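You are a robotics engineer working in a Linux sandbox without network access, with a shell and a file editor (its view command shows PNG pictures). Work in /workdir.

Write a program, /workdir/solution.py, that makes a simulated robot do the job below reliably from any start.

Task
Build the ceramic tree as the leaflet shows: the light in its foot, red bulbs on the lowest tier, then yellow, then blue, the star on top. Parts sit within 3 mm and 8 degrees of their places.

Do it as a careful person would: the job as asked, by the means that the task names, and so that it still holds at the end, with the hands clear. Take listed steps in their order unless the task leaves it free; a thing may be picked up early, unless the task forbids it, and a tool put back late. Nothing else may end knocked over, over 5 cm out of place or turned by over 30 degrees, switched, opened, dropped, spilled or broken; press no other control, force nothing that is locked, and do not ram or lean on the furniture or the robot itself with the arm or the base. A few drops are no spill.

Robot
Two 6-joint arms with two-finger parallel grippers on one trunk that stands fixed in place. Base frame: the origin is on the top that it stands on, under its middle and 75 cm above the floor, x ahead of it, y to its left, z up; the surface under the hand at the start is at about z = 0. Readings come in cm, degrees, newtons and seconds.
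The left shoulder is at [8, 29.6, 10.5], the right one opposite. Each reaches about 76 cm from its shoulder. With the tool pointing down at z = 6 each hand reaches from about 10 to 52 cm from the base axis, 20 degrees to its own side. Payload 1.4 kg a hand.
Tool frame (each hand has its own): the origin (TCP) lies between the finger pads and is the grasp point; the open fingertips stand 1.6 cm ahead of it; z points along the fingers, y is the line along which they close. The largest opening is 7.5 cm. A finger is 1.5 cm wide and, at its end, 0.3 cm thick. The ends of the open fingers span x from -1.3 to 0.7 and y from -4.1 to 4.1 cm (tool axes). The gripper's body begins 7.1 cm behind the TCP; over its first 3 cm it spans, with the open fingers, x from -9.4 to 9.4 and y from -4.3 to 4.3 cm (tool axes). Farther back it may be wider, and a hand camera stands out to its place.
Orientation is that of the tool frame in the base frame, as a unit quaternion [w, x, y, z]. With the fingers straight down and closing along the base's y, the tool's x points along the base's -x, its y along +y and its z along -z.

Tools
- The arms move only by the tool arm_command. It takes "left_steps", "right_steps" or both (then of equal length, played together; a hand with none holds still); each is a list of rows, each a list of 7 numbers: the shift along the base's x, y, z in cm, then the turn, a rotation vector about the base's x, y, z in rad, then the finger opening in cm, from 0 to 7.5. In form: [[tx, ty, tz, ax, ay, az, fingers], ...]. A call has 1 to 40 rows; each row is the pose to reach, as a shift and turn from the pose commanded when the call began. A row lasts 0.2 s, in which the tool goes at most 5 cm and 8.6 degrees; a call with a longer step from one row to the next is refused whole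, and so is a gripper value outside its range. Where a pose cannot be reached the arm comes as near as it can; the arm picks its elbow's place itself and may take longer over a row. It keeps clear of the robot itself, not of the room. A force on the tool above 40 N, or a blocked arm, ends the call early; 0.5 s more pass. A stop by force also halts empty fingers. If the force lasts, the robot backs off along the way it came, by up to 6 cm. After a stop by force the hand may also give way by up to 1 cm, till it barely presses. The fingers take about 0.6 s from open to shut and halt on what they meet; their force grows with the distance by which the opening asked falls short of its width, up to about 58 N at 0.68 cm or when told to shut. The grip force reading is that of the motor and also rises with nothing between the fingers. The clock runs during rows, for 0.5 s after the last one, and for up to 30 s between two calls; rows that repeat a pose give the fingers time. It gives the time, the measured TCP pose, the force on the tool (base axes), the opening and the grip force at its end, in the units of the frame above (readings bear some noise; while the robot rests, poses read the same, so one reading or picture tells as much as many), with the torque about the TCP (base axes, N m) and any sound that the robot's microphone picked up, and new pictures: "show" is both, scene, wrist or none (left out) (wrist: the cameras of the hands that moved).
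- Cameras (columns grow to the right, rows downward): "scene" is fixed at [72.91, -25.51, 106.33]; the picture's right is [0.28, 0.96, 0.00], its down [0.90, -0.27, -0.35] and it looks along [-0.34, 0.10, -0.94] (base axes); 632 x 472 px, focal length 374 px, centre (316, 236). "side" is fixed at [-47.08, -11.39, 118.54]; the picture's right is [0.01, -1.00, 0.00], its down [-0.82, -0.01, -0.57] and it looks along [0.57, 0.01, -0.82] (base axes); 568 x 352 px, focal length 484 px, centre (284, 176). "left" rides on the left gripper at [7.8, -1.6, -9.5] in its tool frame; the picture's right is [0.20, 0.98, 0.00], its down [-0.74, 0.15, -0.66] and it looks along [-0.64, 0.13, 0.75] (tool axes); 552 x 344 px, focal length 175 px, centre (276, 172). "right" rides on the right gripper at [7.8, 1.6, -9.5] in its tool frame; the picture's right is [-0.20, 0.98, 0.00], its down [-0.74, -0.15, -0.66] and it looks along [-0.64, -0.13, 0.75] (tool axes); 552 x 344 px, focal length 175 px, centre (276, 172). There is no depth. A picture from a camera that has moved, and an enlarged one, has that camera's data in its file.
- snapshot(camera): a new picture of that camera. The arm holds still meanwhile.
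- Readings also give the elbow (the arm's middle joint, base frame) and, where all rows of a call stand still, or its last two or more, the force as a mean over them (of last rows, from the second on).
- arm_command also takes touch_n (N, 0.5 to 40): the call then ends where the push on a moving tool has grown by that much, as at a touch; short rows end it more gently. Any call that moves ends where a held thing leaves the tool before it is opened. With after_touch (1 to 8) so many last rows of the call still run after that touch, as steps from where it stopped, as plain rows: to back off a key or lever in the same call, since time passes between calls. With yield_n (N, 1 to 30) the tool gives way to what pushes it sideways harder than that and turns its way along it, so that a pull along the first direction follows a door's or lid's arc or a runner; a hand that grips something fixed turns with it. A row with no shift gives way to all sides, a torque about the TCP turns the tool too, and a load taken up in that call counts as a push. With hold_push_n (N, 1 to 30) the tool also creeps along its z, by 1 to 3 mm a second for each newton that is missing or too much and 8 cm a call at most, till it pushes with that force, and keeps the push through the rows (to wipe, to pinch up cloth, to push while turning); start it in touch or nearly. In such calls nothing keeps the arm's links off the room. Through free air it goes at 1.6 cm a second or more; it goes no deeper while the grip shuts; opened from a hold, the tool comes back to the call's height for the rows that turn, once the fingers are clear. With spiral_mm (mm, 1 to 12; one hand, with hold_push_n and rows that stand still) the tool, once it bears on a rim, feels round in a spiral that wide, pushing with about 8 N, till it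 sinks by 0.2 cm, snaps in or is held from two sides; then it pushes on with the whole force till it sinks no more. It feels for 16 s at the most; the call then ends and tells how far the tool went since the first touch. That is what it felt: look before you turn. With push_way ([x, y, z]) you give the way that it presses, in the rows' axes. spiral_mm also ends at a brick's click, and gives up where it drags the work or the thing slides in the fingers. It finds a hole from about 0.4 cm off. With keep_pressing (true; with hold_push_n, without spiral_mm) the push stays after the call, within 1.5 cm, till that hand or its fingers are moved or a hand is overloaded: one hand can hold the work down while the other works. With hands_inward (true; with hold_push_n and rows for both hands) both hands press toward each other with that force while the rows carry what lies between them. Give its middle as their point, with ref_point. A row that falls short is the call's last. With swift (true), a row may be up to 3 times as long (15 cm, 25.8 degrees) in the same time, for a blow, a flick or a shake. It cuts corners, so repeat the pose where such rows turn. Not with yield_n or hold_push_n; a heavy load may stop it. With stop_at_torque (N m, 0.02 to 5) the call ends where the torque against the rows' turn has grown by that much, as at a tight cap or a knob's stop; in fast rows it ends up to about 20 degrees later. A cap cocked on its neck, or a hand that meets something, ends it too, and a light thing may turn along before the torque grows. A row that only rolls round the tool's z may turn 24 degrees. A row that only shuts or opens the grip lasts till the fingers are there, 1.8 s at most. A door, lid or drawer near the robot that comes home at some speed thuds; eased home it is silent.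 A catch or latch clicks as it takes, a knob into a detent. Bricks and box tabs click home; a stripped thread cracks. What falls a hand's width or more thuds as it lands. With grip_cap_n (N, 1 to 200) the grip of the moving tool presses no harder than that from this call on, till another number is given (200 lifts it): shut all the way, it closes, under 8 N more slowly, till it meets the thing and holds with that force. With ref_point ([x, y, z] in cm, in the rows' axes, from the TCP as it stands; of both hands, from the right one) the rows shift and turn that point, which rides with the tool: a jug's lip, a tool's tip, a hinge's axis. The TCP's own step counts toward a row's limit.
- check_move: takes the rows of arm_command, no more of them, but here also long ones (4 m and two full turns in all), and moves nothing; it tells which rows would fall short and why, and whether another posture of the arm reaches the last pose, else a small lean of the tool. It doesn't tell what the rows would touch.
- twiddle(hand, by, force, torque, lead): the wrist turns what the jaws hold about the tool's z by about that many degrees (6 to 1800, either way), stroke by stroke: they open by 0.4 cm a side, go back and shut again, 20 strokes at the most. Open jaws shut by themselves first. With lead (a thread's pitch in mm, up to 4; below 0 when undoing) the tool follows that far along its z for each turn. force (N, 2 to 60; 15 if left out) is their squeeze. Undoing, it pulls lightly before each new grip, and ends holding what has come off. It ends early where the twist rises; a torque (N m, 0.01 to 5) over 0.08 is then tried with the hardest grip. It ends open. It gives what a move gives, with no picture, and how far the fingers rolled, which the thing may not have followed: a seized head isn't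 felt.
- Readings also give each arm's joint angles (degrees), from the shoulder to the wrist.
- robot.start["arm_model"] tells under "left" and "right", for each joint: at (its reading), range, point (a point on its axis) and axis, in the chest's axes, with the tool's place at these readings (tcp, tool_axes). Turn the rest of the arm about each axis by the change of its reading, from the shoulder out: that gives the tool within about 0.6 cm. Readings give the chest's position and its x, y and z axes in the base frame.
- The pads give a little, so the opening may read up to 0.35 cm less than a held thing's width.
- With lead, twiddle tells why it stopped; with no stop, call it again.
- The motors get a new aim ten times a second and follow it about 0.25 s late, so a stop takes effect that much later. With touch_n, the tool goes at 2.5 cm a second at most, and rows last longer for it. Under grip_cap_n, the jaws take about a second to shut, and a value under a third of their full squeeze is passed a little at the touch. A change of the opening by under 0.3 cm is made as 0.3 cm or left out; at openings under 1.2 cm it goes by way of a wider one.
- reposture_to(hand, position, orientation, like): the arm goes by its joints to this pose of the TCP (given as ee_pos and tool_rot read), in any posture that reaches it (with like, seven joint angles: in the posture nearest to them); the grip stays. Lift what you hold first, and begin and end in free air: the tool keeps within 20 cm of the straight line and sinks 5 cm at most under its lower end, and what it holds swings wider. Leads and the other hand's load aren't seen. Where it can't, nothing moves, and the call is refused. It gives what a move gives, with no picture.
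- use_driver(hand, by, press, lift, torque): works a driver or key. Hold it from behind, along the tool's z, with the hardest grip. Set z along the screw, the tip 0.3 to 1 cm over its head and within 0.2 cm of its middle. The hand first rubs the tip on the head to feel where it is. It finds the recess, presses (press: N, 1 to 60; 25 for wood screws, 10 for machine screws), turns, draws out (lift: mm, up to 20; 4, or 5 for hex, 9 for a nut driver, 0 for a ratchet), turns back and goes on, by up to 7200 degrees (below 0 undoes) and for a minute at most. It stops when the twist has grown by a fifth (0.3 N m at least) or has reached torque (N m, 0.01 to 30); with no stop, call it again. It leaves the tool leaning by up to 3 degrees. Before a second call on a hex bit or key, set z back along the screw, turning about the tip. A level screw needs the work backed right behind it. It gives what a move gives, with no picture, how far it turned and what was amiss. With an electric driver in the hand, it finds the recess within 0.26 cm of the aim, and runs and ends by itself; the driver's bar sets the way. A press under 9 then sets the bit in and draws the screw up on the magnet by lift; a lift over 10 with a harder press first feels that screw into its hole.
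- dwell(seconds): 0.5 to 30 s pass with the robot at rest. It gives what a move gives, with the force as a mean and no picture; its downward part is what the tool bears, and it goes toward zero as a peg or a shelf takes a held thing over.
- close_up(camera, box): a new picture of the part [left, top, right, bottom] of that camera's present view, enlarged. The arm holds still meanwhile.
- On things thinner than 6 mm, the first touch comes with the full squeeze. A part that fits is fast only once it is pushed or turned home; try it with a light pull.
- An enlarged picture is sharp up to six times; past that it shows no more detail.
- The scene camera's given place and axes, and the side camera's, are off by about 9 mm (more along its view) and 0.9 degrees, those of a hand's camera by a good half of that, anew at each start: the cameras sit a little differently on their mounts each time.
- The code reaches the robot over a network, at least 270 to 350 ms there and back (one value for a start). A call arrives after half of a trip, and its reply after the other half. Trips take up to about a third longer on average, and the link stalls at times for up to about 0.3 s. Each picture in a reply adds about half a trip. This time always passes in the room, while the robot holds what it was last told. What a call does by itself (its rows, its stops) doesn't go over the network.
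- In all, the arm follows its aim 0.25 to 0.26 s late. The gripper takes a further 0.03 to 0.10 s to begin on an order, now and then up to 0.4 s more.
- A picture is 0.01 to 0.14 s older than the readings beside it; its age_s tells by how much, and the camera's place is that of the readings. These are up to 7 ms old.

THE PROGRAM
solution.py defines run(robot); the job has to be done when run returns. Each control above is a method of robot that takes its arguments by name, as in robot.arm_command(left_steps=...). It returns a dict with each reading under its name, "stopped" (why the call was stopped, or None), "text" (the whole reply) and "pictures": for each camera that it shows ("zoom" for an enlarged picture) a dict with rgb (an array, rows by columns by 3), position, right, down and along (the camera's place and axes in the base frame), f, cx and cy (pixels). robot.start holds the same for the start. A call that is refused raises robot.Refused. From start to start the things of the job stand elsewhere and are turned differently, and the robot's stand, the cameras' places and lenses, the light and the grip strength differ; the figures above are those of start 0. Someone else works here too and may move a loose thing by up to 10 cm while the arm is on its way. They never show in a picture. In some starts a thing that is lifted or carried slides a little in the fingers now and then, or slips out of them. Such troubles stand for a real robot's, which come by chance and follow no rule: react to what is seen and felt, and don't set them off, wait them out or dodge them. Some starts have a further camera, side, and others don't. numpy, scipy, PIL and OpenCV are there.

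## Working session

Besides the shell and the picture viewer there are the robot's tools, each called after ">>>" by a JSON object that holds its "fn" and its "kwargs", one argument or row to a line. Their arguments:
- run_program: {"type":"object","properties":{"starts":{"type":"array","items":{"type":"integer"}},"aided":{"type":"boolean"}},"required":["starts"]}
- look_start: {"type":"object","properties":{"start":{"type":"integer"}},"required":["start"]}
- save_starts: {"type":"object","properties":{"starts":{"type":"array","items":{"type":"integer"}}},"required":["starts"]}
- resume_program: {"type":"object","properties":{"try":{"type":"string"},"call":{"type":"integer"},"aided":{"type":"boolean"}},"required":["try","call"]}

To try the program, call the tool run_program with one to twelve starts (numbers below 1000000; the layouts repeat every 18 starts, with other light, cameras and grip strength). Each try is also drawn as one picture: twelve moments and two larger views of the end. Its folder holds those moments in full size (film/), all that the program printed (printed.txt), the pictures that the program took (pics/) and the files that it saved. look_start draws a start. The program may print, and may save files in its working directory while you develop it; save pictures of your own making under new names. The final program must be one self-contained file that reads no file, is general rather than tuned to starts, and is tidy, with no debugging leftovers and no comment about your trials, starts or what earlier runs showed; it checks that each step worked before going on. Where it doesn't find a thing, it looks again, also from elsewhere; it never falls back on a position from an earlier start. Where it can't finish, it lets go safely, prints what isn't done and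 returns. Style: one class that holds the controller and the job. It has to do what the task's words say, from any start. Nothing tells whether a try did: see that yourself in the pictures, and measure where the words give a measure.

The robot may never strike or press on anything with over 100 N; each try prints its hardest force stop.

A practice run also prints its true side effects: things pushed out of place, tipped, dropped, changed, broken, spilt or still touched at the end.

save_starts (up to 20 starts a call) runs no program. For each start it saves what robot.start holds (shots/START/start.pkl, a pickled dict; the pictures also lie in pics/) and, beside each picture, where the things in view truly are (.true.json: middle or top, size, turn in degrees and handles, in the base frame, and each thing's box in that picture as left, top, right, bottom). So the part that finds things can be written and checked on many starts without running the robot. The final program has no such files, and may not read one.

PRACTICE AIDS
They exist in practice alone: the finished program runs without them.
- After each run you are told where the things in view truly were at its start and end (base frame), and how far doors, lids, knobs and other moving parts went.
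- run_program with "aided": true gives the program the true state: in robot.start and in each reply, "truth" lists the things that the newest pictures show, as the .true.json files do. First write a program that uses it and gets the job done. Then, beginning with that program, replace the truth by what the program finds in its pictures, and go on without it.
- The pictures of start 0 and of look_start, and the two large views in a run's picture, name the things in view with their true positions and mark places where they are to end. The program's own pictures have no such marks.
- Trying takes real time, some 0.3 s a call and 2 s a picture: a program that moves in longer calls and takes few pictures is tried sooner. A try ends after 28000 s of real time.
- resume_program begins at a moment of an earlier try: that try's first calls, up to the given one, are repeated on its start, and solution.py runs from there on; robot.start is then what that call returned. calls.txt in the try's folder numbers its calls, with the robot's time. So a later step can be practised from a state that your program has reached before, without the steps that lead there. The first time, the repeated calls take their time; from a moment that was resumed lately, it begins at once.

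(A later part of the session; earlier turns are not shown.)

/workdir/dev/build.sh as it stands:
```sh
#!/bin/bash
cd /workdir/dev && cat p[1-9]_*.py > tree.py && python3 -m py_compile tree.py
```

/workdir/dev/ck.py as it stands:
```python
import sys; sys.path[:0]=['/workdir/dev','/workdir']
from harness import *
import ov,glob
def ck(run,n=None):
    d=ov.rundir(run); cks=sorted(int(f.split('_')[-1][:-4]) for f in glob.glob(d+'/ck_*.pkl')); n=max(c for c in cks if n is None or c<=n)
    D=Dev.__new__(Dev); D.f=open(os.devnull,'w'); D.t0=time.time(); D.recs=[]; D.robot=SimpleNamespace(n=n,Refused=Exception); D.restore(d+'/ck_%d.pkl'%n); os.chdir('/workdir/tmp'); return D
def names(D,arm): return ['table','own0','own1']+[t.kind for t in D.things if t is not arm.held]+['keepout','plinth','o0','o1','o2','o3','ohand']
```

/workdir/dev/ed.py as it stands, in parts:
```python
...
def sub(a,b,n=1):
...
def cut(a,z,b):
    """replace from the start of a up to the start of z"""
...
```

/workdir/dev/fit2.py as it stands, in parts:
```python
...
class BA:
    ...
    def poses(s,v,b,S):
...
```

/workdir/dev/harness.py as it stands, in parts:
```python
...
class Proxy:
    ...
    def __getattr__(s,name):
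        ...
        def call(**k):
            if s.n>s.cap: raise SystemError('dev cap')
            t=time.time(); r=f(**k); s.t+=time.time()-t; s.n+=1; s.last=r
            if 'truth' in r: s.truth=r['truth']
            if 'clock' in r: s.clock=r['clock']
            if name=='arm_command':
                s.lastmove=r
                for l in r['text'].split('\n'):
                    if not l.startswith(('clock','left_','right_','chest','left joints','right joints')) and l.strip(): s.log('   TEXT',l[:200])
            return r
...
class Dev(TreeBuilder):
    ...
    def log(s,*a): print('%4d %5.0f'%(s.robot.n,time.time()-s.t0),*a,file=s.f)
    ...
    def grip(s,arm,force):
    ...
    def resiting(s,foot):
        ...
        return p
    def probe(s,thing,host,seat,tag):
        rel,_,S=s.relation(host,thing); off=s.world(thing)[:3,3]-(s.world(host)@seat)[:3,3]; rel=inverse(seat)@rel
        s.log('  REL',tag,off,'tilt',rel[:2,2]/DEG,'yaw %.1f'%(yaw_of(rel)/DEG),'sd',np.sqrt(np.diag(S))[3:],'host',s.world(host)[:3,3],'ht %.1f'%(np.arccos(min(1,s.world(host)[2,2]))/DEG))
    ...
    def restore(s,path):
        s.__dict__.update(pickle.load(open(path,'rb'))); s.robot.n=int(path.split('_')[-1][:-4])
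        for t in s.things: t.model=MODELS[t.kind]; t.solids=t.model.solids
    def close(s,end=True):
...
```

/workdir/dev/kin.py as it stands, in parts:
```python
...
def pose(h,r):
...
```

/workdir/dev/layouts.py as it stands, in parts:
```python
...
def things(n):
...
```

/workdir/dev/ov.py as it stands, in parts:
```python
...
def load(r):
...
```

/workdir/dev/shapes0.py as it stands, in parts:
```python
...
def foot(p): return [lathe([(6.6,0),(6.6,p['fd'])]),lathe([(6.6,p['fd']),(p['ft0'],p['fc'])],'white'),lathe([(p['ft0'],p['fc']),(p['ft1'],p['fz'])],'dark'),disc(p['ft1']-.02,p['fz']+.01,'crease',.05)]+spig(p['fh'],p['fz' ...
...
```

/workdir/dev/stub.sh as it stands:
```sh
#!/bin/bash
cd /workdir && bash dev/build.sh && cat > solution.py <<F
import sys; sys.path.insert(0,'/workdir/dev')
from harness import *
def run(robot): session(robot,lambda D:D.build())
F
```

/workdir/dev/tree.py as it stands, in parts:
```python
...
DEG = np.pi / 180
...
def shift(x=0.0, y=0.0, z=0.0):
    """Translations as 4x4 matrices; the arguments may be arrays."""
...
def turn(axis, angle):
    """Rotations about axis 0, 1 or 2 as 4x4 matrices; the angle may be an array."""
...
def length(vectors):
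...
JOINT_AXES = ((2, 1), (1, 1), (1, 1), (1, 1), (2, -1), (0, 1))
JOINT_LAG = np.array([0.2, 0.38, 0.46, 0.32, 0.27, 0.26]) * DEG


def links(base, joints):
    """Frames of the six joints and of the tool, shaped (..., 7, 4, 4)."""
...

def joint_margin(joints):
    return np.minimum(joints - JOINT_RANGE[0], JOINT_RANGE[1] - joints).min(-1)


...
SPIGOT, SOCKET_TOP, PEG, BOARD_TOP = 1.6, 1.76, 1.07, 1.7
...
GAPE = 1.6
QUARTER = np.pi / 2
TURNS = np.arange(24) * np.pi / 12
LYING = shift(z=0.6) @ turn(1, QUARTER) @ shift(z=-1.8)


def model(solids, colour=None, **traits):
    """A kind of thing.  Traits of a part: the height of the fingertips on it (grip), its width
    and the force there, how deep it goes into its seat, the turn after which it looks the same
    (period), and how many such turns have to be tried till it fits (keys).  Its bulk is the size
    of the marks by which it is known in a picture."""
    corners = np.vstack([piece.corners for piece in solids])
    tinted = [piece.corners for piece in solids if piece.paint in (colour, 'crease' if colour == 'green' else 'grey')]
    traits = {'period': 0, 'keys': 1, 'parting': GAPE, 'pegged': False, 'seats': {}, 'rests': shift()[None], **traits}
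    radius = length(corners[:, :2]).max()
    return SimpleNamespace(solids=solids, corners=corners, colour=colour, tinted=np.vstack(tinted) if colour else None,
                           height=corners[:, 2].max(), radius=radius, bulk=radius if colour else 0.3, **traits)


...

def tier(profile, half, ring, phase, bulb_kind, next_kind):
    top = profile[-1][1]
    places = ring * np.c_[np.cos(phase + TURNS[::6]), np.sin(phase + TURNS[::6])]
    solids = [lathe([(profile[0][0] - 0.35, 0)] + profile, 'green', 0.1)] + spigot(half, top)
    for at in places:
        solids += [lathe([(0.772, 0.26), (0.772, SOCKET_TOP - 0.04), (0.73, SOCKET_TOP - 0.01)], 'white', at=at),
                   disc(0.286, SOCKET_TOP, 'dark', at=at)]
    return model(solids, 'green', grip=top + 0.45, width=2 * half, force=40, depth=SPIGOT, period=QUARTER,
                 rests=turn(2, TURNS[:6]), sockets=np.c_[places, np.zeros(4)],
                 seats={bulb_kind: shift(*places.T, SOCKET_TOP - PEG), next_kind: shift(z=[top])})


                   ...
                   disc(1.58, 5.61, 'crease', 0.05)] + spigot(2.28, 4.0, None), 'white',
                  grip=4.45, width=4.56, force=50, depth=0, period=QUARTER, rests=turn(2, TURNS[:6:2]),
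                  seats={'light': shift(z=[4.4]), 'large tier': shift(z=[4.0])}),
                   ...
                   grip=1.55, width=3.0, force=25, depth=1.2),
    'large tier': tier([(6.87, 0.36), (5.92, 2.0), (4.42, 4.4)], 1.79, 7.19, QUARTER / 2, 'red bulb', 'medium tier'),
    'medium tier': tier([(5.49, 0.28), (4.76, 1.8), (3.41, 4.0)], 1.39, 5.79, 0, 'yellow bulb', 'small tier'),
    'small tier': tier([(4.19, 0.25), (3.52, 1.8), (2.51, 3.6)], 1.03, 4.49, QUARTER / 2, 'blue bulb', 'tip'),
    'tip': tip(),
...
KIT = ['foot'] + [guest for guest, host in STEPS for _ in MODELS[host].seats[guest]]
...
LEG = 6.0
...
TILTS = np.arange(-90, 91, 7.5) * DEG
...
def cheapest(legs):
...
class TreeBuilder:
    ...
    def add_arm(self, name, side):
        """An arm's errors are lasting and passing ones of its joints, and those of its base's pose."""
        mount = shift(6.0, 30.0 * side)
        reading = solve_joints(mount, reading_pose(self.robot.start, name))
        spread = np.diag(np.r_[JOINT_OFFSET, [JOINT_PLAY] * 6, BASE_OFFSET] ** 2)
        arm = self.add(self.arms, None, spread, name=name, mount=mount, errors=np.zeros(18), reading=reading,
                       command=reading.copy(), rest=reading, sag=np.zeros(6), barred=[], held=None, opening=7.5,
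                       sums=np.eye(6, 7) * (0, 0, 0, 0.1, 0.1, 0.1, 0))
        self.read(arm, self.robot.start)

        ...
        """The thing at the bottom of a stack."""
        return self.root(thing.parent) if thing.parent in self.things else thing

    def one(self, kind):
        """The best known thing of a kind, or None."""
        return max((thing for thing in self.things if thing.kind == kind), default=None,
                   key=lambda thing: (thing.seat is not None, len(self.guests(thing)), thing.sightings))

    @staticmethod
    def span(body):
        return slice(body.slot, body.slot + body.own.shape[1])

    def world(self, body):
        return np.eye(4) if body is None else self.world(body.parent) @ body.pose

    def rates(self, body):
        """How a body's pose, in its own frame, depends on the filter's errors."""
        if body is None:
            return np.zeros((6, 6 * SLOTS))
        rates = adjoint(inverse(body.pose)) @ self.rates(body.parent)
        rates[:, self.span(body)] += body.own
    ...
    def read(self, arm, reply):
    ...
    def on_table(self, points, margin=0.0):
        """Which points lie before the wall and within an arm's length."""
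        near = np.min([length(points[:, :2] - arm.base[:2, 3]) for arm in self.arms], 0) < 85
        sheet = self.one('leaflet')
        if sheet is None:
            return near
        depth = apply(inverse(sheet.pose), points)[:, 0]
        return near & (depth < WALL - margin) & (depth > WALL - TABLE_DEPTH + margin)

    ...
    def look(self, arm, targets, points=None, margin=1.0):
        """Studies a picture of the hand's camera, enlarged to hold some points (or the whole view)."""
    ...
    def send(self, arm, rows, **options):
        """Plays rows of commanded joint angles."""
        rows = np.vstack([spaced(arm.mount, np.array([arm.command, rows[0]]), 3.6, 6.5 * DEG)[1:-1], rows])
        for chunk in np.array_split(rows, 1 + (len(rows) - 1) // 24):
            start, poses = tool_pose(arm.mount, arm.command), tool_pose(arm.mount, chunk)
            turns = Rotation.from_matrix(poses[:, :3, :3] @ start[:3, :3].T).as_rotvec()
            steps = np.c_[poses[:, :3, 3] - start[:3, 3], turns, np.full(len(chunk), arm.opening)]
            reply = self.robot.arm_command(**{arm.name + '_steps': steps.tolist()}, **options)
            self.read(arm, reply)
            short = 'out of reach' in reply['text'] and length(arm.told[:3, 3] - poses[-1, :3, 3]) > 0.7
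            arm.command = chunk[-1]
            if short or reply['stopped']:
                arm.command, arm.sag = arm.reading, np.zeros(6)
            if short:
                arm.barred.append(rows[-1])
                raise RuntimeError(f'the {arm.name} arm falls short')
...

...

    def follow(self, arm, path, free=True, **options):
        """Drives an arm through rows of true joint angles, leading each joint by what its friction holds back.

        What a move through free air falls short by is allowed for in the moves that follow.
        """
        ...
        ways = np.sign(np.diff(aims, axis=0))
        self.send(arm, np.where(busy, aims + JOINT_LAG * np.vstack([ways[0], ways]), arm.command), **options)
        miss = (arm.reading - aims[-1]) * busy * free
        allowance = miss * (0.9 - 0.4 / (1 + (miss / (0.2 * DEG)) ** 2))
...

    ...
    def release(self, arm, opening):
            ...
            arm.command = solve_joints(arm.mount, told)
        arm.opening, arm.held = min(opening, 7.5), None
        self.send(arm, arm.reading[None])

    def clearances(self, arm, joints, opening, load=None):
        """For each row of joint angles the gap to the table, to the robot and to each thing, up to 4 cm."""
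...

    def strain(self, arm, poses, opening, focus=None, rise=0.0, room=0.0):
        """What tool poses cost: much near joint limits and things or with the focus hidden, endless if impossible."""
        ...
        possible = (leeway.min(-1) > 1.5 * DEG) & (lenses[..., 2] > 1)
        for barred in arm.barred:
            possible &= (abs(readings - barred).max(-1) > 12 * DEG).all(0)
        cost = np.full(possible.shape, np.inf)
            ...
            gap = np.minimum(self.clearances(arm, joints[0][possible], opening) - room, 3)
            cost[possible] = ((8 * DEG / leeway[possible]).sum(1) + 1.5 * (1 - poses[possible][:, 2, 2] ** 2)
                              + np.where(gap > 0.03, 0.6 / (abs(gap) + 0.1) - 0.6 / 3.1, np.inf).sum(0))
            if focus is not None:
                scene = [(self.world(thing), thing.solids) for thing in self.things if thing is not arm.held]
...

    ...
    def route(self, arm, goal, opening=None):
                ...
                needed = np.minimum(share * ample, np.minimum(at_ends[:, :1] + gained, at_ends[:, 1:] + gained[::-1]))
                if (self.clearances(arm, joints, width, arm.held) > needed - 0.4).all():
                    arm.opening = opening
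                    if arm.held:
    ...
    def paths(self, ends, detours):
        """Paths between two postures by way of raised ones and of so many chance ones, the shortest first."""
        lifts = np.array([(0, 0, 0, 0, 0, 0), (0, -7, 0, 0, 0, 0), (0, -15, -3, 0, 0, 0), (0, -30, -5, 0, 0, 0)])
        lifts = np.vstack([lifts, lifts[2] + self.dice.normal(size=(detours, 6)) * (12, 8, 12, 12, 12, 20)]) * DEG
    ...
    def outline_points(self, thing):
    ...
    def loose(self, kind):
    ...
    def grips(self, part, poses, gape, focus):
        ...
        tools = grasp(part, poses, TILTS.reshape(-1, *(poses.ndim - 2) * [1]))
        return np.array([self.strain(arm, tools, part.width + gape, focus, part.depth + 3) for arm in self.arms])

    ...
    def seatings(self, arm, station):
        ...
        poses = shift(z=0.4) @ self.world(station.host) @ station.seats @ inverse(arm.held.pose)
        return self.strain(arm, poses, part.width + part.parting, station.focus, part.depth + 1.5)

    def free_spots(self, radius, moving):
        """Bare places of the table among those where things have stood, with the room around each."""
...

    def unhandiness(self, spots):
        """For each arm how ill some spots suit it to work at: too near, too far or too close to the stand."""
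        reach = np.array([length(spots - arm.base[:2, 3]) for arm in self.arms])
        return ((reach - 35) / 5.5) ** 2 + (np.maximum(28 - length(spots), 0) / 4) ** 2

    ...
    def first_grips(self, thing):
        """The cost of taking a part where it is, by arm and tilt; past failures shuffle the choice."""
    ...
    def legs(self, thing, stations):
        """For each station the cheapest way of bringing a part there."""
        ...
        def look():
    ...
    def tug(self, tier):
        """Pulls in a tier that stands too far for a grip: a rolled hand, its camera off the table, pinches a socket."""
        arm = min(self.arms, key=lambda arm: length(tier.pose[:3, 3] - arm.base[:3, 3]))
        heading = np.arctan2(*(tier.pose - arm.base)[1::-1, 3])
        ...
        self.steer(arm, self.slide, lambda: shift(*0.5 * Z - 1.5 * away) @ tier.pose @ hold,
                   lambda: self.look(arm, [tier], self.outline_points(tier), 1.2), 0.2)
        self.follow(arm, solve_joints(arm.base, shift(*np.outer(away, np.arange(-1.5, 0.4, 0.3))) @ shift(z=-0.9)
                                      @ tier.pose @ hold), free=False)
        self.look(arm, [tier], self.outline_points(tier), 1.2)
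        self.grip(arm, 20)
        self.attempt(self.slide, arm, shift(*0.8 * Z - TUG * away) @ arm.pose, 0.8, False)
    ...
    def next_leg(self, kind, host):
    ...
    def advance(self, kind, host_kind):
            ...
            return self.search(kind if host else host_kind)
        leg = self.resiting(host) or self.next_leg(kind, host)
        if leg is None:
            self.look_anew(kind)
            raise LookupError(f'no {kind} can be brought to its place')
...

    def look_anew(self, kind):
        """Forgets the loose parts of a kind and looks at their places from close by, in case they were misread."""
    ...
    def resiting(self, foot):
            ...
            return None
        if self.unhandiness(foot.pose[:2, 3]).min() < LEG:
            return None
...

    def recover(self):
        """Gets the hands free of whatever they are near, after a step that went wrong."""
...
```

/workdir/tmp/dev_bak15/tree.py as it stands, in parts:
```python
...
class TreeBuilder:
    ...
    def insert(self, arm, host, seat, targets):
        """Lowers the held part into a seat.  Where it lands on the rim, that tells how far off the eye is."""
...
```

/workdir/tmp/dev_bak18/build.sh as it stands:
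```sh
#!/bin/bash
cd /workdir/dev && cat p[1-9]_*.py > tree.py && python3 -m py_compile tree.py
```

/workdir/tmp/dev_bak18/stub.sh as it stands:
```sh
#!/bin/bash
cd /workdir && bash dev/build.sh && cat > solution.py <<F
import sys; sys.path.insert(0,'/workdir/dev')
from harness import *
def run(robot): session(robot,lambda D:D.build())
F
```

```bash
cd /workdir/dev; export OMP_NUM_THREADS=1 OPENBLAS_NUM_THREADS=1; python3 - <<'E'
from ed import *
sub("JOINT_LAG = np.array([0.2, 0.38, 0.46, 0.32, 0.27, 0.26]) * DEG\n","JOINT_LAG = np.array([0.2, 0.38, 0.46, 0.32, 0.27, 0.26]) * DEG\nSTIFFNESS, MOST_GIVE = np.array([8000, 8000, 8000, 1000, 1000, 1000]), 7 * DEG\n")
sub("def joint_margin(joints):",'''def give(base, joints, weight):
    """The angles by which the joints' commands have to lead for the arm to bear a weight in newtons."""
    frames = links(base, joints)
    levers = [sign * np.cross(frames[..., k, :3, axis], frames[..., 6, :3, 3] - frames[..., k, :3, 3])[..., 2]
              for k, (axis, sign) in enumerate(JOINT_AXES)]
    return weight * np.stack(levers, -1) / STIFFNESS


def joint_margin(joints):''')
sub("traits = {'period': 0, 'keys': 1, 'parting': GAPE, 'pegged': False, 'seats': {}, 'rests': shift()[None], **traits}",
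    "traits = {'weight': 0.0, 'period': 0, 'keys': 1, 'parting': GAPE, 'pegged': False, 'seats': {},\n              'rests': shift()[None], **traits}")
sub("def tier(profile, half, ring, phase, bulb_kind, next_kind):","def tier(profile, half, ring, phase, weight, bulb_kind, next_kind):")
sub("width=2 * half, force=40, depth=SPIGOT, period=QUARTER,\n                 rests=turn(2, TURNS[:6]),","width=2 * half, force=40, weight=weight, depth=SPIGOT,\n                 period=QUARTER, rests=turn(2, TURNS[:6]),")
sub("7.19, QUARTER / 2, 'red bulb', 'medium tier'),","7.19, QUARTER / 2, 3.5,\n                       'red bulb', 'medium tier'),")
sub("5.79, 0, 'yellow bulb', 'small tier'),","5.79, 0, 2.1,\n                        'yellow bulb', 'small tier'),")
sub("4.49, QUARTER / 2, 'blue bulb', 'tip'),","4.49, QUARTER / 2, 1.1,\n                       'blue bulb', 'tip'),")
sub("grip=4.45, width=4.56, force=50, depth=0,","grip=4.45, width=4.56, force=50, weight=10.0, depth=0,")
sub("sag=np.zeros(6), barred=[], held=None, opening=7.5,\n                       sums=","sag=np.zeros(6), lead=0.0, barred=[], held=None,\n                       opening=7.5, sums=")
sub("arm.command, arm.sag = arm.reading, np.zeros(6)\n","arm.command, arm.sag, arm.lead = arm.reading, np.zeros(6), 0.0\n")
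sub('''leading each joint by what its friction holds back.
''','''leading each joint for its friction and the load.
''')
sub('''        self.send(arm, np.where(busy, aims + JOINT_LAG * np.vstack([ways[0], ways]), arm.command), **options)
''','''        rows = np.where(busy, aims + JOINT_LAG * np.vstack([ways[0], ways]), arm.command - arm.lead)
        leads = give(arm.base, path, self.burden(arm))
        arm.lead = leads[-1]
        self.send(arm, rows + leads, **options)
''')
sub('''    def follow(self, arm, path''','''    @staticmethod
    def burden(arm):
        return arm.held.model.weight if arm.held else 0.0

    def follow(self, arm, path''')
sub("arm.opening, arm.held = min(opening, 7.5), None\n","arm.opening, arm.held, arm.lead = min(opening, 7.5), None, 0.0\n")
sub("def strain(self, arm, poses, opening, focus=None, rise=0.0, room=0.0):","def strain(self, arm, poses, opening, focus=None, rise=0.0, room=0.0, weight=0.0):")
sub('''        for barred in arm.barred:
            possible &=''','''        bent = abs(give(arm.base, joints[0], weight)).max(-1) / MOST_GIVE
        possible &= bent < 0.9
        for barred in arm.barred:
            possible &=''')
sub("cost[possible] = ((8 * DEG / leeway[possible]).sum(1) + 1.5 * (1 - poses[possible][:, 2, 2] ** 2)\n","cost[possible] = ((8 * DEG / leeway[possible]).sum(1) + 1.5 * (1 - poses[possible][:, 2, 2] ** 2)\n                              + 4 * bent[possible] ** 2\n")
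sub("return np.array([self.strain(arm, tools, part.width + gape, focus, part.depth + 3) for arm in self.arms])","return np.array([self.strain(arm, tools, part.width + gape, focus, part.depth + 3, weight=part.weight)\n                         for arm in self.arms])")
sub("station.focus, part.depth + 1.5)","station.focus, part.depth + 1.5, weight=part.weight)")
sub('''                if (self.clearances(arm, joints, width, arm.held) > needed - 0.4).all():
''','''                bearable = abs(give(arm.base, joints, self.burden(arm))).max() < MOST_GIVE * (1.25 - 0.25 * share)
                if bearable and (self.clearances(arm, joints, width, arm.held) > needed - 0.4).all():
''')
sub("lifts = np.array([(0, 0, 0, 0, 0, 0), (0, -7, 0, 0, 0, 0), (0, -15, -3, 0, 0, 0), (0, -30, -5, 0, 0, 0)])",
    "lifts = np.array([(0, 0, 0, 0, 0, 0), (0, -7, 0, 0, 0, 0), (0, -15, -3, 0, 0, 0), (0, -30, -5, 0, 0, 0),\n                          (0, -5, -6, 11, 0, 0), (0, -10, -12, 22, 0, 0)])")
cut("        if self.unhandiness(foot.pose[:2, 3]).min() < LEG:","    def recover(self):",'''        present = self.unhandiness(foot.pose[:2, 3]).min()
        if present < LEG:
            return None
        stops = self.stops(foot)
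        for stop in stops:
            unhandiness = self.unhandiness(stop.seats[0, :2, 3]).min()
            stop.onward = unhandiness if unhandiness < present - LEG / 2 else np.inf
        return cheapest(self.legs(foot, stops))

''')
sub("@ shift(z=-0.9)\n","@ shift(z=-1.8)\n")
E
sed -i 's/for t in s.things: t.model=MODELS\[t.kind\]; t.solids=t.model.solids/for t in s.things: t.model=MODELS[t.kind]; t.solids=t.model.solids\n        for a in s.arms: a.__dict__.setdefault("lead",0.0)/' harness.py
bash build.sh; cd ..; cat > tmp/h4.py <<'E'
import sys; sys.path.insert(0,'/workdir/dev')
from ck import *
for run in ('21:5','21:6'):
    D=ck(run); foot=D.one('foot')
    print(foot.pose[:3,3],D.unhandiness(foot.pose[:2,3])); print(np.c_[TILTS/DEG,D.first_grips(foot).T][10:])
    stops=D.stops(foot)
    for s in stops[::3]: print(s.seats[0,:3,3],D.unhandiness(s.seats[0,:2,3]),s.costs.min(1),TILTS[s.costs.argmin(1)]/DEG)
    for i in range(3):
        p=D.resiting(foot)
        if p is None: break
        print('->',p.arm.name,p.tilt/DEG,p.cost,p.station.seats[0,:3,3]); foot.pose=p.station.seats[0]
    spots,room=D.free_spots(6.62,foot); print(np.c_[spots,room,D.unhandiness(spots).T].round(1))
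E
python3 tmp/h4.py
```

```text
[58.02  7.32 -0.01] [15.81 27.63]
[[-15.      inf    inf]
 [ -7.5     inf    inf]
 [  0.      inf    inf]
 [  7.5     inf    inf]
 [ 15.      inf    inf]
 [ 22.5     inf    inf]
 [ 30.      inf    inf]
 [ 37.5    4.89    inf]
 [ 45.      inf    inf]
 [ 52.5     inf    inf]
 [ 60.      inf    inf]
 [ 67.5     inf    inf]
 [ 75.      inf    inf]
 [ 82.5     inf    inf]
 [ 90.      inf    inf]]
[ 20. -20.   0.] [ 9.57 10.6 ] [2.54 1.37] [22.5  7.5]
[ 24. -20.   0.] [10.99  7.02] [2.78 1.21] [30.   7.5]
[ 28. -24.   0.] [18.11  5.13] [4.28 1.13] [37.5  7.5]
[ 32. -24.   0.] [20.72  2.44] [ inf 1.09] [-90.    7.5]
[52.  8.  0.] [ 8.58 19.97] [2.32 4.8 ] [22.5 45. ]
-> left 37.5 14.300127239442062 [ 28. -24.   0.]
[[ 12.  -12.    1.7   9.5  15.9]
 [ 12.   -8.    1.6  11.9  16.3]
 [ 20.  -24.    3.5  14.4  13.2]
 [ 20.  -20.    3.8   9.6  10.6]
 [ 24.  -24.    5.8  16.    8.7]
 [ 24.  -20.    3.   11.    7. ]
 [ 28.  -24.    3.7  18.1   5.1]
 [ 32.  -24.    2.8  20.7   2.4]
 [ 52.    8.    2.3   8.6  20. ]
 [ 56.    8.    2.7  12.9  25.4]
 [ 60.    4.    3.   20.8  27.2]
 [ 60.    8.    3.2  18.1  31.6]
 [ 64.   -8.    2.2  39.3  23.8]
 [ 64.   -4.    3.9  34.6  26.6]
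 [ 64.    0.    4.4  30.6  30. ]
 [ 64.    4.    5.2  27.2  34. ]
 [ 64.    8.    4.4  24.4  38.7]
 [ 64.   12.    2.2  22.1  44. ]
 [ 68.   -4.    2.3  42.4  33.9]
 [ 68.    0.    3.5  38.2  37.5]]
[51.7  -0.71 -0.01] [13.14 11.92]
[[-15.      inf   7.89]
 [ -7.5     inf    inf]
 [  0.      inf    inf]
 [  7.5     inf    inf]
 [ 15.      inf    inf]
 [ 22.5     inf    inf]
 [ 30.     3.58   3.38]
 [ 37.5    4.31   3.79]
 [ 45.     3.91   4.19]
 [ 52.5    4.57    inf]
 [ 60.    14.51    inf]
 [ 67.5     inf    inf]
 [ 75.      inf    inf]
 [ 82.5     inf    inf]
 [ 90.      inf    inf]]
[ 40. -20.   0.] [21.65  0.  ] [5.37 1.23] [60.   7.5]
[ 40. -12.   0.] [12.07  0.33] [2.6  1.36] [30. 15.]
[52.  0.  0.] [12.94 12.74] [4.02 4.21] [45. 45.]
-> right 29.999999999999996 5.214535023748508 [ 40. -20.   0.]
[[ 20.  -24.    1.7  14.7  13.3]
 [ 40.  -20.    2.2  21.7   0. ]
 [ 40.  -12.    1.6  12.1   0.3]
 [ 52.   -4.    2.8  16.2  10.2]
 [ 52.    0.    3.3  12.9  12.7]]
```

```bash
cd /workdir/dev; export OMP_NUM_THREADS=1 OPENBLAS_NUM_THREADS=1; python3 - <<'E'
from ed import *
sub('''        leg = self.resiting(host) or self.next_leg(kind, host)
        if leg is None:
''','''        leg = self.resiting(host) or self.next_leg(kind, host) or self.making_way(kind, host)
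        if leg is None:
            for thing in self.loose(kind):
                if kind.endswith('tier') and thing.parent is None and self.reaches(thing.pose[:2, 3]).min() > 68:
                    return self.tug(thing)
''')
sub('''    def look_anew(self, kind):''','''    def making_way(self, kind, host):
        """The leg that takes away a loose part which keeps those of a kind from their seats, or None."""
        if any(arm.held for arm in self.arms):
            return None
        spots = np.array([self.world(thing)[:3, 3] for thing in self.loose(kind) + [host]])
        others = [thing for other in set(KIT[1:]) - {kind} for thing in self.loose(other)]
        for other in sorted(others, key=lambda thing: length(spots - self.world(thing)[:3, 3]).min())[:5]:
            self.things.remove(other)
            blocks = self.next_leg(kind, host) is not None
            self.things.append(other)
            stops = self.stops(other) if blocks else []
            for stop in stops:
                place = (self.world(stop.host) @ stop.seats[0])[:3, 3]
                stop.onward = max(0.0, 22 - length(spots - place).min()) ** 2 / 5
            if leg := cheapest(self.legs(other, stops) if stops else ()):
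                return leg
        return None

    def look_anew(self, kind):''')
sub('''    def unhandiness(self, spots):''','''    def reaches(self, spots):
        """For each arm how far some spots on the table lie from its base."""
        return np.array([length(spots - arm.base[:2, 3]) for arm in self.arms])

    def unhandiness(self, spots):''')
sub('''        reach = np.array([length(spots - arm.base[:2, 3]) for arm in self.arms])
        return ((reach - 35) / 5.5) ** 2''','''        return ((self.reaches(spots) - 35) / 5.5) ** 2''')
sub("near = np.min([length(points[:, :2] - arm.base[:2, 3]) for arm in self.arms], 0) < 85","near = self.reaches(points[:, :2]).min(0) < 85")
sub("arm = min(self.arms, key=lambda arm: length(tier.pose[:3, 3] - arm.base[:3, 3]))","arm = self.arms[self.reaches(tier.pose[:2, 3]).argmin()]")
sub("        self.look(arm, [tier], self.outline_points(tier), 1.2)\n        self.grip(arm, 20)","        self.grip(arm, 20)")
E
python3 - <<'E'
s=open('harness.py').read()
s=s.replace("    def probe(s,","    def making_way(s,*a):\n        s.log('MAKEWAY?'); p=super().making_way(*a)\n        if p: s.log('PLAN makeway',p.thing.kind,p.arm.name,p.tilt/DEG,p.cost,p.station.seats[0,:3,3])\n        return p\n    def tug(s,t): s.log('PLAN tug',t.kind,t.pose[:3,3]); super().tug(t)\n    def probe(s,")
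s=s.replace("if not l.startswith(('clock',","if not l.startswith(('clock','stops so far',")
open('harness.py','w').write(s)
E
bash stub.sh; cp -r /workdir/dev /workdir/tmp/dev_bak19
```

```text
(no output)
```

>>> {"fn": "run_program", "kwargs": {
  "starts": [59,60,54,56,57,63,64,67]
}}

```text
start 59: the program ran to its end; ended at 345 s after 231 calls; force stops 1, the hardest at 40 N; side effects: none; picture: runs/027_start59/film.png
truly, at the start (base frame, cm): tree foot middle [58.1, 7.3, 2.8], turned 82.0 degrees; battery light middle [42.7, -18.7, 1.3], turned 138.0 degrees; large tree tier middle [79.3, -15.6, 3.0], turned 14.0 degrees; red peg bulb middle [32.8, -13.8, 1.9], turned -128.0 degrees; red peg bulb middle [21.4, -7.9, 1.9], turned -111.0 degrees; red peg bulb middle [30.2, -9.0, 1.9], turned 7.0 degrees; red peg bulb middle [42.6, 9.6, 1.9], turned 137.0 degrees; medium tree tier middle [80.2, 11.1, 2.8], turned 131.0 degrees; yellow peg bulb middle [32.6, 11.5, 1.9], turned -29.0 degrees; yellow peg bulb middle [49.5, -14.4, 1.9], turned 44.0 degrees; yellow peg bulb middle [53.0, -3.2, 1.9], turned 25.0 degrees; yellow peg bulb middle [47.0, -3.3, 1.9], turned -171.0 degrees; small tree tier middle [24.9, 22.0, 2.6], turned -92.0 degrees; blue peg bulb middle [56.7, 17.7, 1.9], turned -151.0 degrees; blue peg bulb middle [58.1, -15.0, 1.9], turned -67.0 degrees; blue peg bulb middle [14.1, 4.4, 1.9], turned -134.0 degrees
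truly, at the end (base frame, cm): tree foot middle [29.2, -25.7, 2.8], turned 60.0 degrees; battery light middle [29.4, -25.7, 5.7], turned 139.0 degrees; large tree tier middle [85.8, -15.4, 3.0], turned 9.0 degrees; red peg bulb middle [32.8, -13.8, 1.9], turned -128.0 degrees; red peg bulb middle [21.4, -7.9, 1.9], turned -111.0 degrees; red peg bulb middle [30.2, -9.0, 1.9], turned 7.0 degrees; red peg bulb middle [42.6, 9.6, 1.9], turned 137.0 degrees; medium tree tier middle [80.2, 11.1, 2.8], turned 131.0 degrees; yellow peg bulb middle [32.6, 11.5, 1.9], turned -29.0 degrees; yellow peg bulb middle [49.5, -14.4, 1.9], turned 44.0 degrees; yellow peg bulb middle [53.0, -3.2, 1.9], turned 25.0 degrees; yellow peg bulb middle [47.0, -3.3, 1.9], turned -171.0 degrees; small tree tier middle [24.9, 22.0, 2.6], turned -92.0 degrees; blue peg bulb middle [56.7, 17.7, 1.9], turned -151.0 degrees; blue peg bulb middle [58.1, -15.0, 1.9], turned -67.0 degrees; blue peg bulb middle [14.1, 4.4, 1.9], turned -134.0 degrees
Not done: 1 x large tier on the foot.
Not done: 4 x red bulb on the large tier.
Not done: 1 x medium tier on the large tier.
Not done: 4 x yellow bulb on the medium tier.
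Not done: 1 x small tier on the medium tier.
Not done: 4 x blue bulb on the small tier.
Not done: 1 x tip on the small tier.
Not done: 1 x star on the tip.

start 60: the program ran to its end; ended at 258 s after 155 calls; force stops 0; side effects: none; picture: runs/027_start60/film.png
truly, at the start (base frame, cm): tree foot middle [53.1, -1.0, 2.8], turned -3.0 degrees; battery light middle [59.9, -12.9, 1.3], turned 119.0 degrees; large tree tier middle [80.0, -9.6, 3.0], turned 14.0 degrees; red peg bulb middle [9.3, -7.4, 1.9], turned 73.0 degrees; red peg bulb middle [31.3, 12.0, 1.9], turned -124.0 degrees; red peg bulb middle [9.8, 15.5, 1.9], turned 26.0 degrees; red peg bulb middle [25.8, 24.5, 1.9], turned -60.0 degrees; medium tree tier middle [69.1, 13.0, 2.8], turned -8.0 degrees; yellow peg bulb middle [31.9, 18.4, 1.9], turned -119.0 degrees; yellow peg bulb middle [65.6, -0.6, 1.9], turned -155.0 degrees; yellow peg bulb middle [29.1, -5.8, 1.9], turned 104.0 degrees; yellow peg bulb middle [16.1, 13.2, 1.9], turned -24.0 degrees; small tree tier middle [28.8, -12.8, 2.6], turned 92.0 degrees; blue peg bulb middle [49.6, -15.5, 1.9], turned -127.0 degrees; blue peg bulb middle [58.2, 8.9, 1.9], turned 84.0 degrees; blue peg bulb middle [26.3, 16.9, 1.9], turned -166.0 degrees
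truly, at the end (base frame, cm): tree foot middle [53.1, -1.0, 2.8], turned -3.0 degrees; battery light middle [53.1, -0.9, 5.7], turned 148.0 degrees; large tree tier middle [73.4, -17.9, 3.0], turned 16.0 degrees; red peg bulb middle [9.3, -7.4, 1.9], turned 73.0 degrees; red peg bulb middle [31.3, 12.0, 1.9], turned -124.0 degrees; red peg bulb middle [9.8, 15.5, 1.9], turned 26.0 degrees; red peg bulb middle [25.8, 24.5, 1.9], turned -60.0 degrees; medium tree tier middle [69.1, 13.0, 2.8], turned -8.0 degrees; yellow peg bulb middle [31.9, 18.4, 1.9], turned -119.0 degrees; yellow peg bulb middle [65.6, -0.6, 1.9], turned -155.0 degrees; yellow peg bulb middle [29.1, -5.8, 1.9], turned 104.0 degrees; yellow peg bulb middle [16.1, 13.2, 1.9], turned -24.0 degrees; small tree tier middle [28.8, -12.8, 2.6], turned 92.0 degrees; blue peg bulb middle [49.6, -15.5, 1.9], turned -127.0 degrees; blue peg bulb middle [58.2, 8.9, 1.9], turned 84.0 degrees; blue peg bulb middle [26.3, 16.9, 1.9], turned -166.0 degrees
Not done: 1 x large tier on the foot.
Not done: 4 x red bulb on the large tier.
Not done: 1 x medium tier on the large tier.
Not done: 4 x yellow bulb on the medium tier.
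Not done: 1 x small tier on the medium tier.
Not done: 4 x blue bulb on the small tier.
Not done: 1 x tip on the small tier.
Not done: 1 x star on the tip.

start 54: the program ran to its end; ended at 779 s after 502 calls; force stops 0; side effects: none; picture: runs/027_start54/film.png
truly, at the start (base frame, cm): tree foot middle [38.5, -22.3, 2.8], turned -45.0 degrees; battery light middle [36.5, -39.7, 1.3], turned -81.0 degrees; large tree tier middle [68.2, -40.9, 3.0], turned 154.0 degrees; red peg bulb middle [21.0, -17.1, 1.9], turned 170.0 degrees; red peg bulb middle [38.1, 12.9, 1.9], turned -68.0 degrees; red peg bulb middle [37.1, 2.8, 1.9], turned -63.0 degrees; red peg bulb middle [51.1, -35.5, 1.9], turned -108.0 degrees; medium tree tier middle [58.0, -24.0, 2.8], turned -45.0 degrees; yellow peg bulb middle [52.7, -10.8, 1.9], turned -172.0 degrees; yellow peg bulb middle [10.5, 5.4, 1.9], turned 50.0 degrees; yellow peg bulb middle [44.3, -5.8, 1.9], turned -15.0 degrees; yellow peg bulb middle [48.9, -16.6, 1.9], turned -89.0 degrees; small tree tier middle [5.5, 11.3, 2.6], turned 46.0 degrees; blue peg bulb middle [46.8, -13.5, 1.9], turned -90.0 degrees; blue peg bulb middle [21.5, -25.0, 1.9], turned -109.0 degrees; blue peg bulb middle [50.2, -29.4, 1.9], turned -69.0 degrees
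truly, at the end (base frame, cm): tree foot middle [38.5, -22.3, 2.8], turned -45.0 degrees; battery light middle [38.5, -22.3, 5.7], turned -52.0 degrees; large tree tier middle [38.6, -22.3, 7.0], turned 135.0 degrees; red peg bulb middle [38.6, -15.1, 6.6], turned -100.0 degrees; red peg bulb middle [45.7, -22.3, 6.6], turned -79.0 degrees; red peg bulb middle [31.4, -22.2, 6.6], turned -93.0 degrees; medium tree tier middle [38.6, -22.3, 11.2], turned -45.0 degrees; yellow peg bulb middle [34.5, -18.2, 11.0], turned 159.0 degrees; yellow peg bulb middle [42.7, -18.3, 11.0], turned -55.0 degrees; yellow peg bulb middle [34.5, -26.4, 11.0], turned -15.0 degrees; yellow peg bulb middle [42.6, -26.4, 11.0], turned -14.0 degrees; small tree tier middle [38.6, -22.2, 15.0], turned -45.0 degrees; blue peg bulb middle [43.1, -22.2, 15.0], turned -75.0 degrees; blue peg bulb middle [38.6, -26.7, 15.0], turned -127.0 degrees; blue peg bulb middle [38.6, -17.8, 15.0], turned -71.0 degrees; blue peg bulb middle [34.2, -22.2, 15.0], turned -167.0 degrees
The tree is built.

start 56: the program ran to its end; ended at 1195 s after 669 calls; force stops 0; side effects: none; picture: runs/027_start56/film.png
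truly, at the start (base frame, cm): tree foot middle [22.8, -31.1, 2.8], turned -127.0 degrees; battery light middle [51.7, -44.7, 1.3], turned -108.0 degrees; large tree tier middle [59.9, -53.8, 3.0], turned -54.0 degrees; red peg bulb middle [16.3, 6.4, 1.9], turned -1.0 degrees; red peg bulb middle [27.6, 7.6, 1.9], turned -168.0 degrees; red peg bulb middle [38.5, -4.2, 1.9], turned 136.0 degrees; red peg bulb middle [21.5, -17.2, 1.9], turned 178.0 degrees; medium tree tier middle [55.8, -28.8, 2.8], turned -16.0 degrees; yellow peg bulb middle [43.0, -19.6, 1.9], turned -111.0 degrees; yellow peg bulb middle [15.5, 12.5, 1.9], turned 64.0 degrees; yellow peg bulb middle [39.8, -22.3, 1.9], turned 45.0 degrees; yellow peg bulb middle [33.0, -21.9, 1.9], turned -1.0 degrees; small tree tier middle [5.8, 9.4, 2.6], turned 57.0 degrees; blue peg bulb middle [32.7, -27.5, 1.9], turned -135.0 degrees; blue peg bulb middle [13.5, -23.8, 1.9], turned -104.0 degrees; blue peg bulb middle [30.0, -20.0, 1.9], turned 164.0 degrees
truly, at the end (base frame, cm): tree foot middle [35.7, -44.0, 2.8], turned -121.0 degrees; large tree tier middle [35.7, -44.0, 7.0], turned -30.0 degrees; red peg bulb middle [28.8, -45.9, 6.6], turned 14.0 degrees; red peg bulb middle [42.6, -42.1, 6.6], turned 176.0 degrees; red peg bulb middle [33.8, -37.1, 6.6], turned 61.0 degrees; red peg bulb middle [37.6, -50.9, 6.6], turned 147.0 degrees; medium tree tier middle [35.7, -44.0, 11.2], turned -29.0 degrees; yellow peg bulb middle [30.8, -41.2, 11.0], turned -139.0 degrees; yellow peg bulb middle [38.5, -38.9, 11.0], turned 78.0 degrees; yellow peg bulb middle [33.0, -49.0, 11.0], turned -105.0 degrees; small tree tier middle [35.8, -44.0, 15.0], turned -118.0 degrees; blue peg bulb middle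 [31.5, -45.3, 15.0], turned -102.0 degrees; blue peg bulb middle [37.0, -48.3, 15.0], turned -162.0 degrees; blue peg bulb middle [34.4, -39.7, 15.0], turned 121.0 degrees; blue peg bulb middle [40.0, -42.7, 15.0], turned -85.0 degrees; tree tip middle [35.8, -44.0, 18.6], turned -29.0 degrees
Not done: 1 x yellow bulb on the medium tier.

start 57: the program ran to its end; ended at 771 s after 483 calls; force stops 0; side effects: none; picture: runs/027_start57/film.png
truly, at the start (base frame, cm): tree foot middle [37.0, -24.8, 2.8], turned -131.0 degrees; battery light middle [33.6, -43.1, 1.3], turned -7.0 degrees; large tree tier middle [51.3, -45.7, 3.0], turned -157.0 degrees; red peg bulb middle [41.9, -11.5, 1.9], turned -163.0 degrees; red peg bulb middle [11.9, -0.2, 1.9], turned 138.0 degrees; red peg bulb middle [27.1, 9.6, 1.9], turned 48.0 degrees; red peg bulb middle [28.4, 2.9, 1.9], turned -96.0 degrees; medium tree tier middle [58.9, -28.6, 2.8], turned -49.0 degrees; yellow peg bulb middle [50.1, -21.6, 1.9], turned -51.0 degrees; yellow peg bulb middle [47.2, -7.5, 1.9], turned -109.0 degrees; yellow peg bulb middle [20.3, -18.8, 1.9], turned 44.0 degrees; yellow peg bulb middle [14.8, 0.1, 0.6], turned 43.0 degrees; small tree tier middle [12.1, 10.0, 2.6], turned -46.0 degrees; blue peg bulb middle [31.4, 16.4, 1.9], turned -127.0 degrees; blue peg bulb middle [24.9, 20.6, 1.9], turned 152.0 degrees; blue peg bulb middle [44.7, -13.6, 1.9], turned -56.0 degrees
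truly, at the end (base frame, cm): tree foot middle [37.1, -24.8, 2.8], turned -131.0 degrees; battery light middle [37.1, -24.8, 5.7], turned -92.0 degrees; large tree tier middle [37.1, -24.8, 7.0], turned -41.0 degrees; red peg bulb middle [29.9, -25.3, 6.6], turned 158.0 degrees; red peg bulb middle [37.6, -32.0, 6.6], turned 23.0 degrees; red peg bulb middle [36.6, -17.7, 6.6], turned 113.0 degrees; red peg bulb middle [44.2, -24.3, 6.6], turned -151.0 degrees; medium tree tier middle [37.1, -24.8, 11.2], turned 50.0 degrees; yellow peg bulb middle [32.7, -21.0, 11.0], turned -60.0 degrees; yellow peg bulb middle [33.4, -29.2, 11.0], turned -104.0 degrees; yellow peg bulb middle [41.5, -28.4, 11.0], turned 19.0 degrees; yellow peg bulb middle [40.8, -20.4, 11.0], turned -97.0 degrees; small tree tier middle [37.1, -24.8, 15.0], turned -130.0 degrees; blue peg bulb middle [36.7, -20.4, 15.0], turned -104.0 degrees; blue peg bulb middle [41.4, -24.5, 15.0], turned -35.0 degrees; blue peg bulb middle [37.4, -29.3, 15.0], turned 96.0 degrees
The tree is built.

start 63: the program ran to its end; ended at 1084 s after 623 calls; force stops 0; side effects: none; picture: runs/027_start63/film.png
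truly, at the start (base frame, cm): tree foot middle [36.8, -26.3, 2.8], turned -46.0 degrees; battery light middle [49.5, -36.5, 1.3], turned 110.0 degrees; large tree tier middle [56.4, -45.0, 3.0], turned -41.0 degrees; red peg bulb middle [19.8, -22.8, 1.9], turned -140.0 degrees; red peg bulb middle [20.8, 7.6, 1.9], turned -28.0 degrees; red peg bulb middle [30.4, 6.7, 1.9], turned -86.0 degrees; red peg bulb middle [24.6, -30.1, 1.9], turned -38.0 degrees; medium tree tier middle [58.0, -24.0, 2.8], turned -45.0 degrees; yellow peg bulb middle [30.3, -20.3, 1.9], turned -45.0 degrees; yellow peg bulb middle [50.9, -17.5, 1.9], turned -55.0 degrees; yellow peg bulb middle [9.5, -3.8, 1.9], turned -153.0 degrees; yellow peg bulb middle [23.5, -26.9, 1.9], turned 127.0 degrees; small tree tier middle [17.1, 19.1, 2.6], turned 177.0 degrees; blue peg bulb middle [30.4, -37.5, 1.9], turned -131.0 degrees; blue peg bulb middle [13.1, -1.9, 0.6], turned -139.0 degrees; blue peg bulb middle [45.5, -11.7, 1.9], turned 132.0 degrees
truly, at the end (base frame, cm): tree foot middle [36.8, -26.3, 2.8], turned -46.0 degrees; large tree tier middle [36.7, -26.3, 7.0], turned 44.0 degrees; red peg bulb middle [36.9, -19.2, 6.6], turned -50.0 degrees; red peg bulb middle [29.6, -26.1, 6.6], turned -30.0 degrees; medium tree tier middle [36.7, -26.3, 11.2], turned -45.0 degrees; yellow peg bulb middle [40.8, -30.3, 11.0], turned 74.0 degrees; yellow peg bulb middle [32.7, -30.4, 11.0], turned -10.0 degrees; yellow peg bulb middle [32.6, -22.3, 11.0], turned 87.0 degrees; yellow peg bulb middle [40.7, -22.2, 11.0], turned -130.0 degrees; small tree tier middle [36.8, -26.3, 15.0], turned 136.0 degrees; blue peg bulb middle [36.8, -21.8, 15.0], turned -44.0 degrees; blue peg bulb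 middle [36.8, -30.7, 15.0], turned -164.0 degrees; blue peg bulb middle [32.4, -26.3, 15.0], turned 117.0 degrees; blue peg bulb middle [41.3, -26.2, 15.0], turned 60.0 degrees; tree tip middle [36.8, -26.2, 18.6], turned 45.0 degrees; gold star middle [36.8, -26.2, 22.6], turned 46.0 degrees
The tree is built.

start 64: the program ran to its end; ended at 890 s after 528 calls; force stops 0; side effects: none; picture: runs/027_start64/film.png
truly, at the start (base frame, cm): tree foot middle [15.2, -10.2, 2.8], turned 23.0 degrees; battery light middle [29.1, -3.3, 1.3], turned 110.0 degrees; large tree tier middle [44.0, -38.7, 3.0], turned -163.0 degrees; red peg bulb middle [45.5, 15.9, 1.9], turned 130.0 degrees; red peg bulb middle [44.3, 1.3, 1.9], turned 42.0 degrees; red peg bulb middle [38.1, -0.8, 1.9], turned 130.0 degrees; red peg bulb middle [48.8, 12.4, 1.9], turned -137.0 degrees; medium tree tier middle [42.0, -16.9, 2.8], turned -94.0 degrees; yellow peg bulb middle [20.3, 12.7, 1.9], turned -167.0 degrees; yellow peg bulb middle [46.6, 27.0, 0.6], turned -139.0 degrees; yellow peg bulb middle [39.5, 47.4, 1.9], turned 144.0 degrees; yellow peg bulb middle [24.8, -22.8, 1.9], turned -119.0 degrees; small tree tier middle [50.0, 41.3, 2.6], turned -62.0 degrees; blue peg bulb middle [35.3, -5.6, 1.9], turned -70.0 degrees; blue peg bulb middle [45.1, -3.7, 1.9], turned 59.0 degrees; blue peg bulb middle [33.7, 30.5, 1.9], turned -2.0 degrees
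truly, at the end (base frame, cm): tree foot middle [15.2, -10.2, 2.8], turned 24.0 degrees; battery light middle [15.2, -10.2, 5.7], turned 59.0 degrees; large tree tier middle [15.3, -10.3, 7.0], turned -157.0 degrees; red peg bulb middle [8.6, -7.6, 6.6], turned 21.0 degrees; red peg bulb middle [12.6, -16.9, 6.6], turned 138.0 degrees; red peg bulb middle [21.9, -12.9, 6.6], turned -144.0 degrees; medium tree tier middle [15.3, -10.2, 11.2], turned -68.0 degrees; yellow peg bulb middle [10.0, -12.4, 11.0], turned -174.0 degrees; yellow peg bulb middle [17.3, -16.0, 10.8], turned 80.0 degrees; yellow peg bulb middle [13.1, -4.9, 11.0], turned 47.0 degrees; yellow peg bulb middle [20.6, -8.1, 11.0], turned -94.0 degrees; small tree tier middle [50.0, 41.3, 2.6], turned -62.0 degrees; blue peg bulb middle [35.3, -5.6, 1.9], turned -70.0 degrees; blue peg bulb middle [45.1, -3.7, 1.9], turned 59.0 degrees; blue peg bulb middle [33.7, 30.5, 1.9], turned -2.0 degrees; blue peg bulb middle [46.1, 21.3, 1.9], turned 31.0 degrees
Not done: 1 x yellow bulb on the medium tier.
Not done: 1 x small tier on the medium tier.
Not done: 4 x blue bulb on the small tier.
Not done: 1 x tip on the small tier.
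Not done: 1 x star on the tip.

start 67: the program ran to its end; ended at 1240 s after 715 calls; force stops 0; side effects: none; picture: runs/027_start67/film.png
truly, at the start (base frame, cm): tree foot middle [31.5, -3.0, 2.8], turned -90.0 degrees; battery light middle [41.9, -2.4, 1.3], turned -151.0 degrees; large tree tier middle [32.9, -35.8, 3.0], turned -80.0 degrees; red peg bulb middle [11.6, 20.0, 1.9], turned -134.0 degrees; red peg bulb middle [44.5, 17.3, 1.9], turned 68.0 degrees; red peg bulb middle [19.1, -4.2, 1.9], turned -114.0 degrees; red peg bulb middle [47.1, 24.7, 1.9], turned -115.0 degrees; medium tree tier middle [33.7, -19.4, 2.8], turned -86.0 degrees; yellow peg bulb middle [45.7, 29.8, 1.9], turned -154.0 degrees; yellow peg bulb middle [47.7, -3.3, 1.9], turned 120.0 degrees; yellow peg bulb middle [50.0, -12.9, 1.9], turned -86.0 degrees; yellow peg bulb middle [46.6, 21.2, 1.9], turned 145.0 degrees; small tree tier middle [25.1, 44.7, 2.6], turned 64.0 degrees; blue peg bulb middle [25.3, 32.0, 1.9], turned 152.0 degrees; blue peg bulb middle [44.2, 13.3, 1.9], turned 47.0 degrees; blue peg bulb middle [35.3, 28.0, 0.6], turned 0.0 degrees
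truly, at the end (base frame, cm): tree foot middle [31.5, -3.0, 2.8], turned -90.0 degrees; battery light middle [31.5, -3.0, 5.7], turned -91.0 degrees; large tree tier middle [31.5, -2.9, 7.0], turned 0.0 degrees; red peg bulb middle [36.6, -8.0, 6.6], turned 165.0 degrees; red peg bulb middle [26.5, 2.2, 6.6], turned -23.0 degrees; red peg bulb middle [26.4, -8.0, 6.6], turned -159.0 degrees; red peg bulb middle [36.6, 2.2, 6.6], turned -130.0 degrees; medium tree tier middle [31.5, -2.9, 11.2], turned -90.0 degrees; yellow peg bulb middle [31.5, 2.9, 11.0], turned 131.0 degrees; yellow peg bulb middle [25.8, -2.9, 11.0], turned 71.0 degrees; yellow peg bulb middle [31.5, -8.6, 11.0], turned -72.0 degrees; yellow peg bulb middle [37.3, -2.9, 11.0], turned 73.0 degrees; small tree tier middle [31.6, -2.9, 15.0], turned 1.0 degrees; blue peg bulb middle [28.5, -6.0, 15.0], turned -177.0 degrees; blue peg bulb middle [28.4, 0.2, 15.0], turned 78.0 degrees; blue peg bulb middle [34.8, -6.0, 15.0], turned 109.0 degrees
The tree is built.
```

```bash
cd /workdir; cat dev/mis.py | head -20; python3 dev/mis.py 27 | cut -c1-200
```

```text
"""mis.py RUN [starts] : the mishaps of each try, with the leg in which they came"""
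import sys,glob,re
for d in sorted(glob.glob('/workdir/runs/%03d_start*'%int(sys.argv[1])),key=lambda d:int(d.split('start')[1])):
    n=int(d.split('start')[1])
    if sys.argv[2:] and str(n) not in sys.argv[2:]: continue
    out=[]; last=None; end=''
    for l in open(d+'/dbg.txt'):
        w=l.split()
        if len(w)<3 or not w[0].isdigit():
            if 'Error' in l: out.append('EXC '+l.strip()[:80])
            continue
        if w[2]=='MISHAP':
            m=re.sub(r'\b(the|has|is|does|its|RuntimeError) ','',' '.join(w[4:]))[:52]
            if m==last: out[-1]+='+'
            else: out.append('%s:%s%s'%(w[0],'' if w[3]=='advance' else w[3]+' ',m))
            last=m
        if w[2]=='PLAN' and ('-> table' in l or '-> board' in l) and not (len(out)>1 and 'relay' in out[-2] and out[-1].split(':')[0]==w[0]): out.append(w[0]+':relay '+w[3])
        if w[2]=='END': end=w[0]
    print('%d(L%d) n=%s'%(n,n%18,end),' | '.join(out))
54(L0) n=502 287:right arm falls short+ | 288:relay yellow+
56(L2) n=669 36:relay foot | 384:right arm falls short+ | 385:relay blue | 550:LookupError no yellow bulb to be seen++
57(L3) n=483 254:relay yellow
59(L5) n=231 38:relay foot | 68:relay foot | 73:foot not where it was | 108:right hand lost sight of work | 122:slide right arm was stopped: stopped in row 1 (right hand) | 142:slide right arm was sto
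60(L6) n=155 37:relay foot | 59:right arm not come to aim | 60:relay foot | 65:foot not where it was | 70:right hand lost sight of work | 72:relay foot+ | 104:right arm was stopped: stopped in row 9 (
63(L9) n=623 87:explore LookupError no light to be seen | 440:relay blue | 464:blue bulb not where it was | 508:right hand not see work+ | 512:relay blue
64(L10) n=528 87:relay foot | 105:left arm not come to aim | 106:relay foot | 107:left arm was stopped: stopped in row 3 (left hand):  | 327:relay yellow | 364:left hand lost sight of work+ | 382:rela
67(L13) n=715 101:explore LookupError no medium tier to be seen | 221:right arm falls short+ | 243:left arm falls short | 243:relay red | 494:relay blue+ | 504:relay blue | 553:blue bulb not go into p
```

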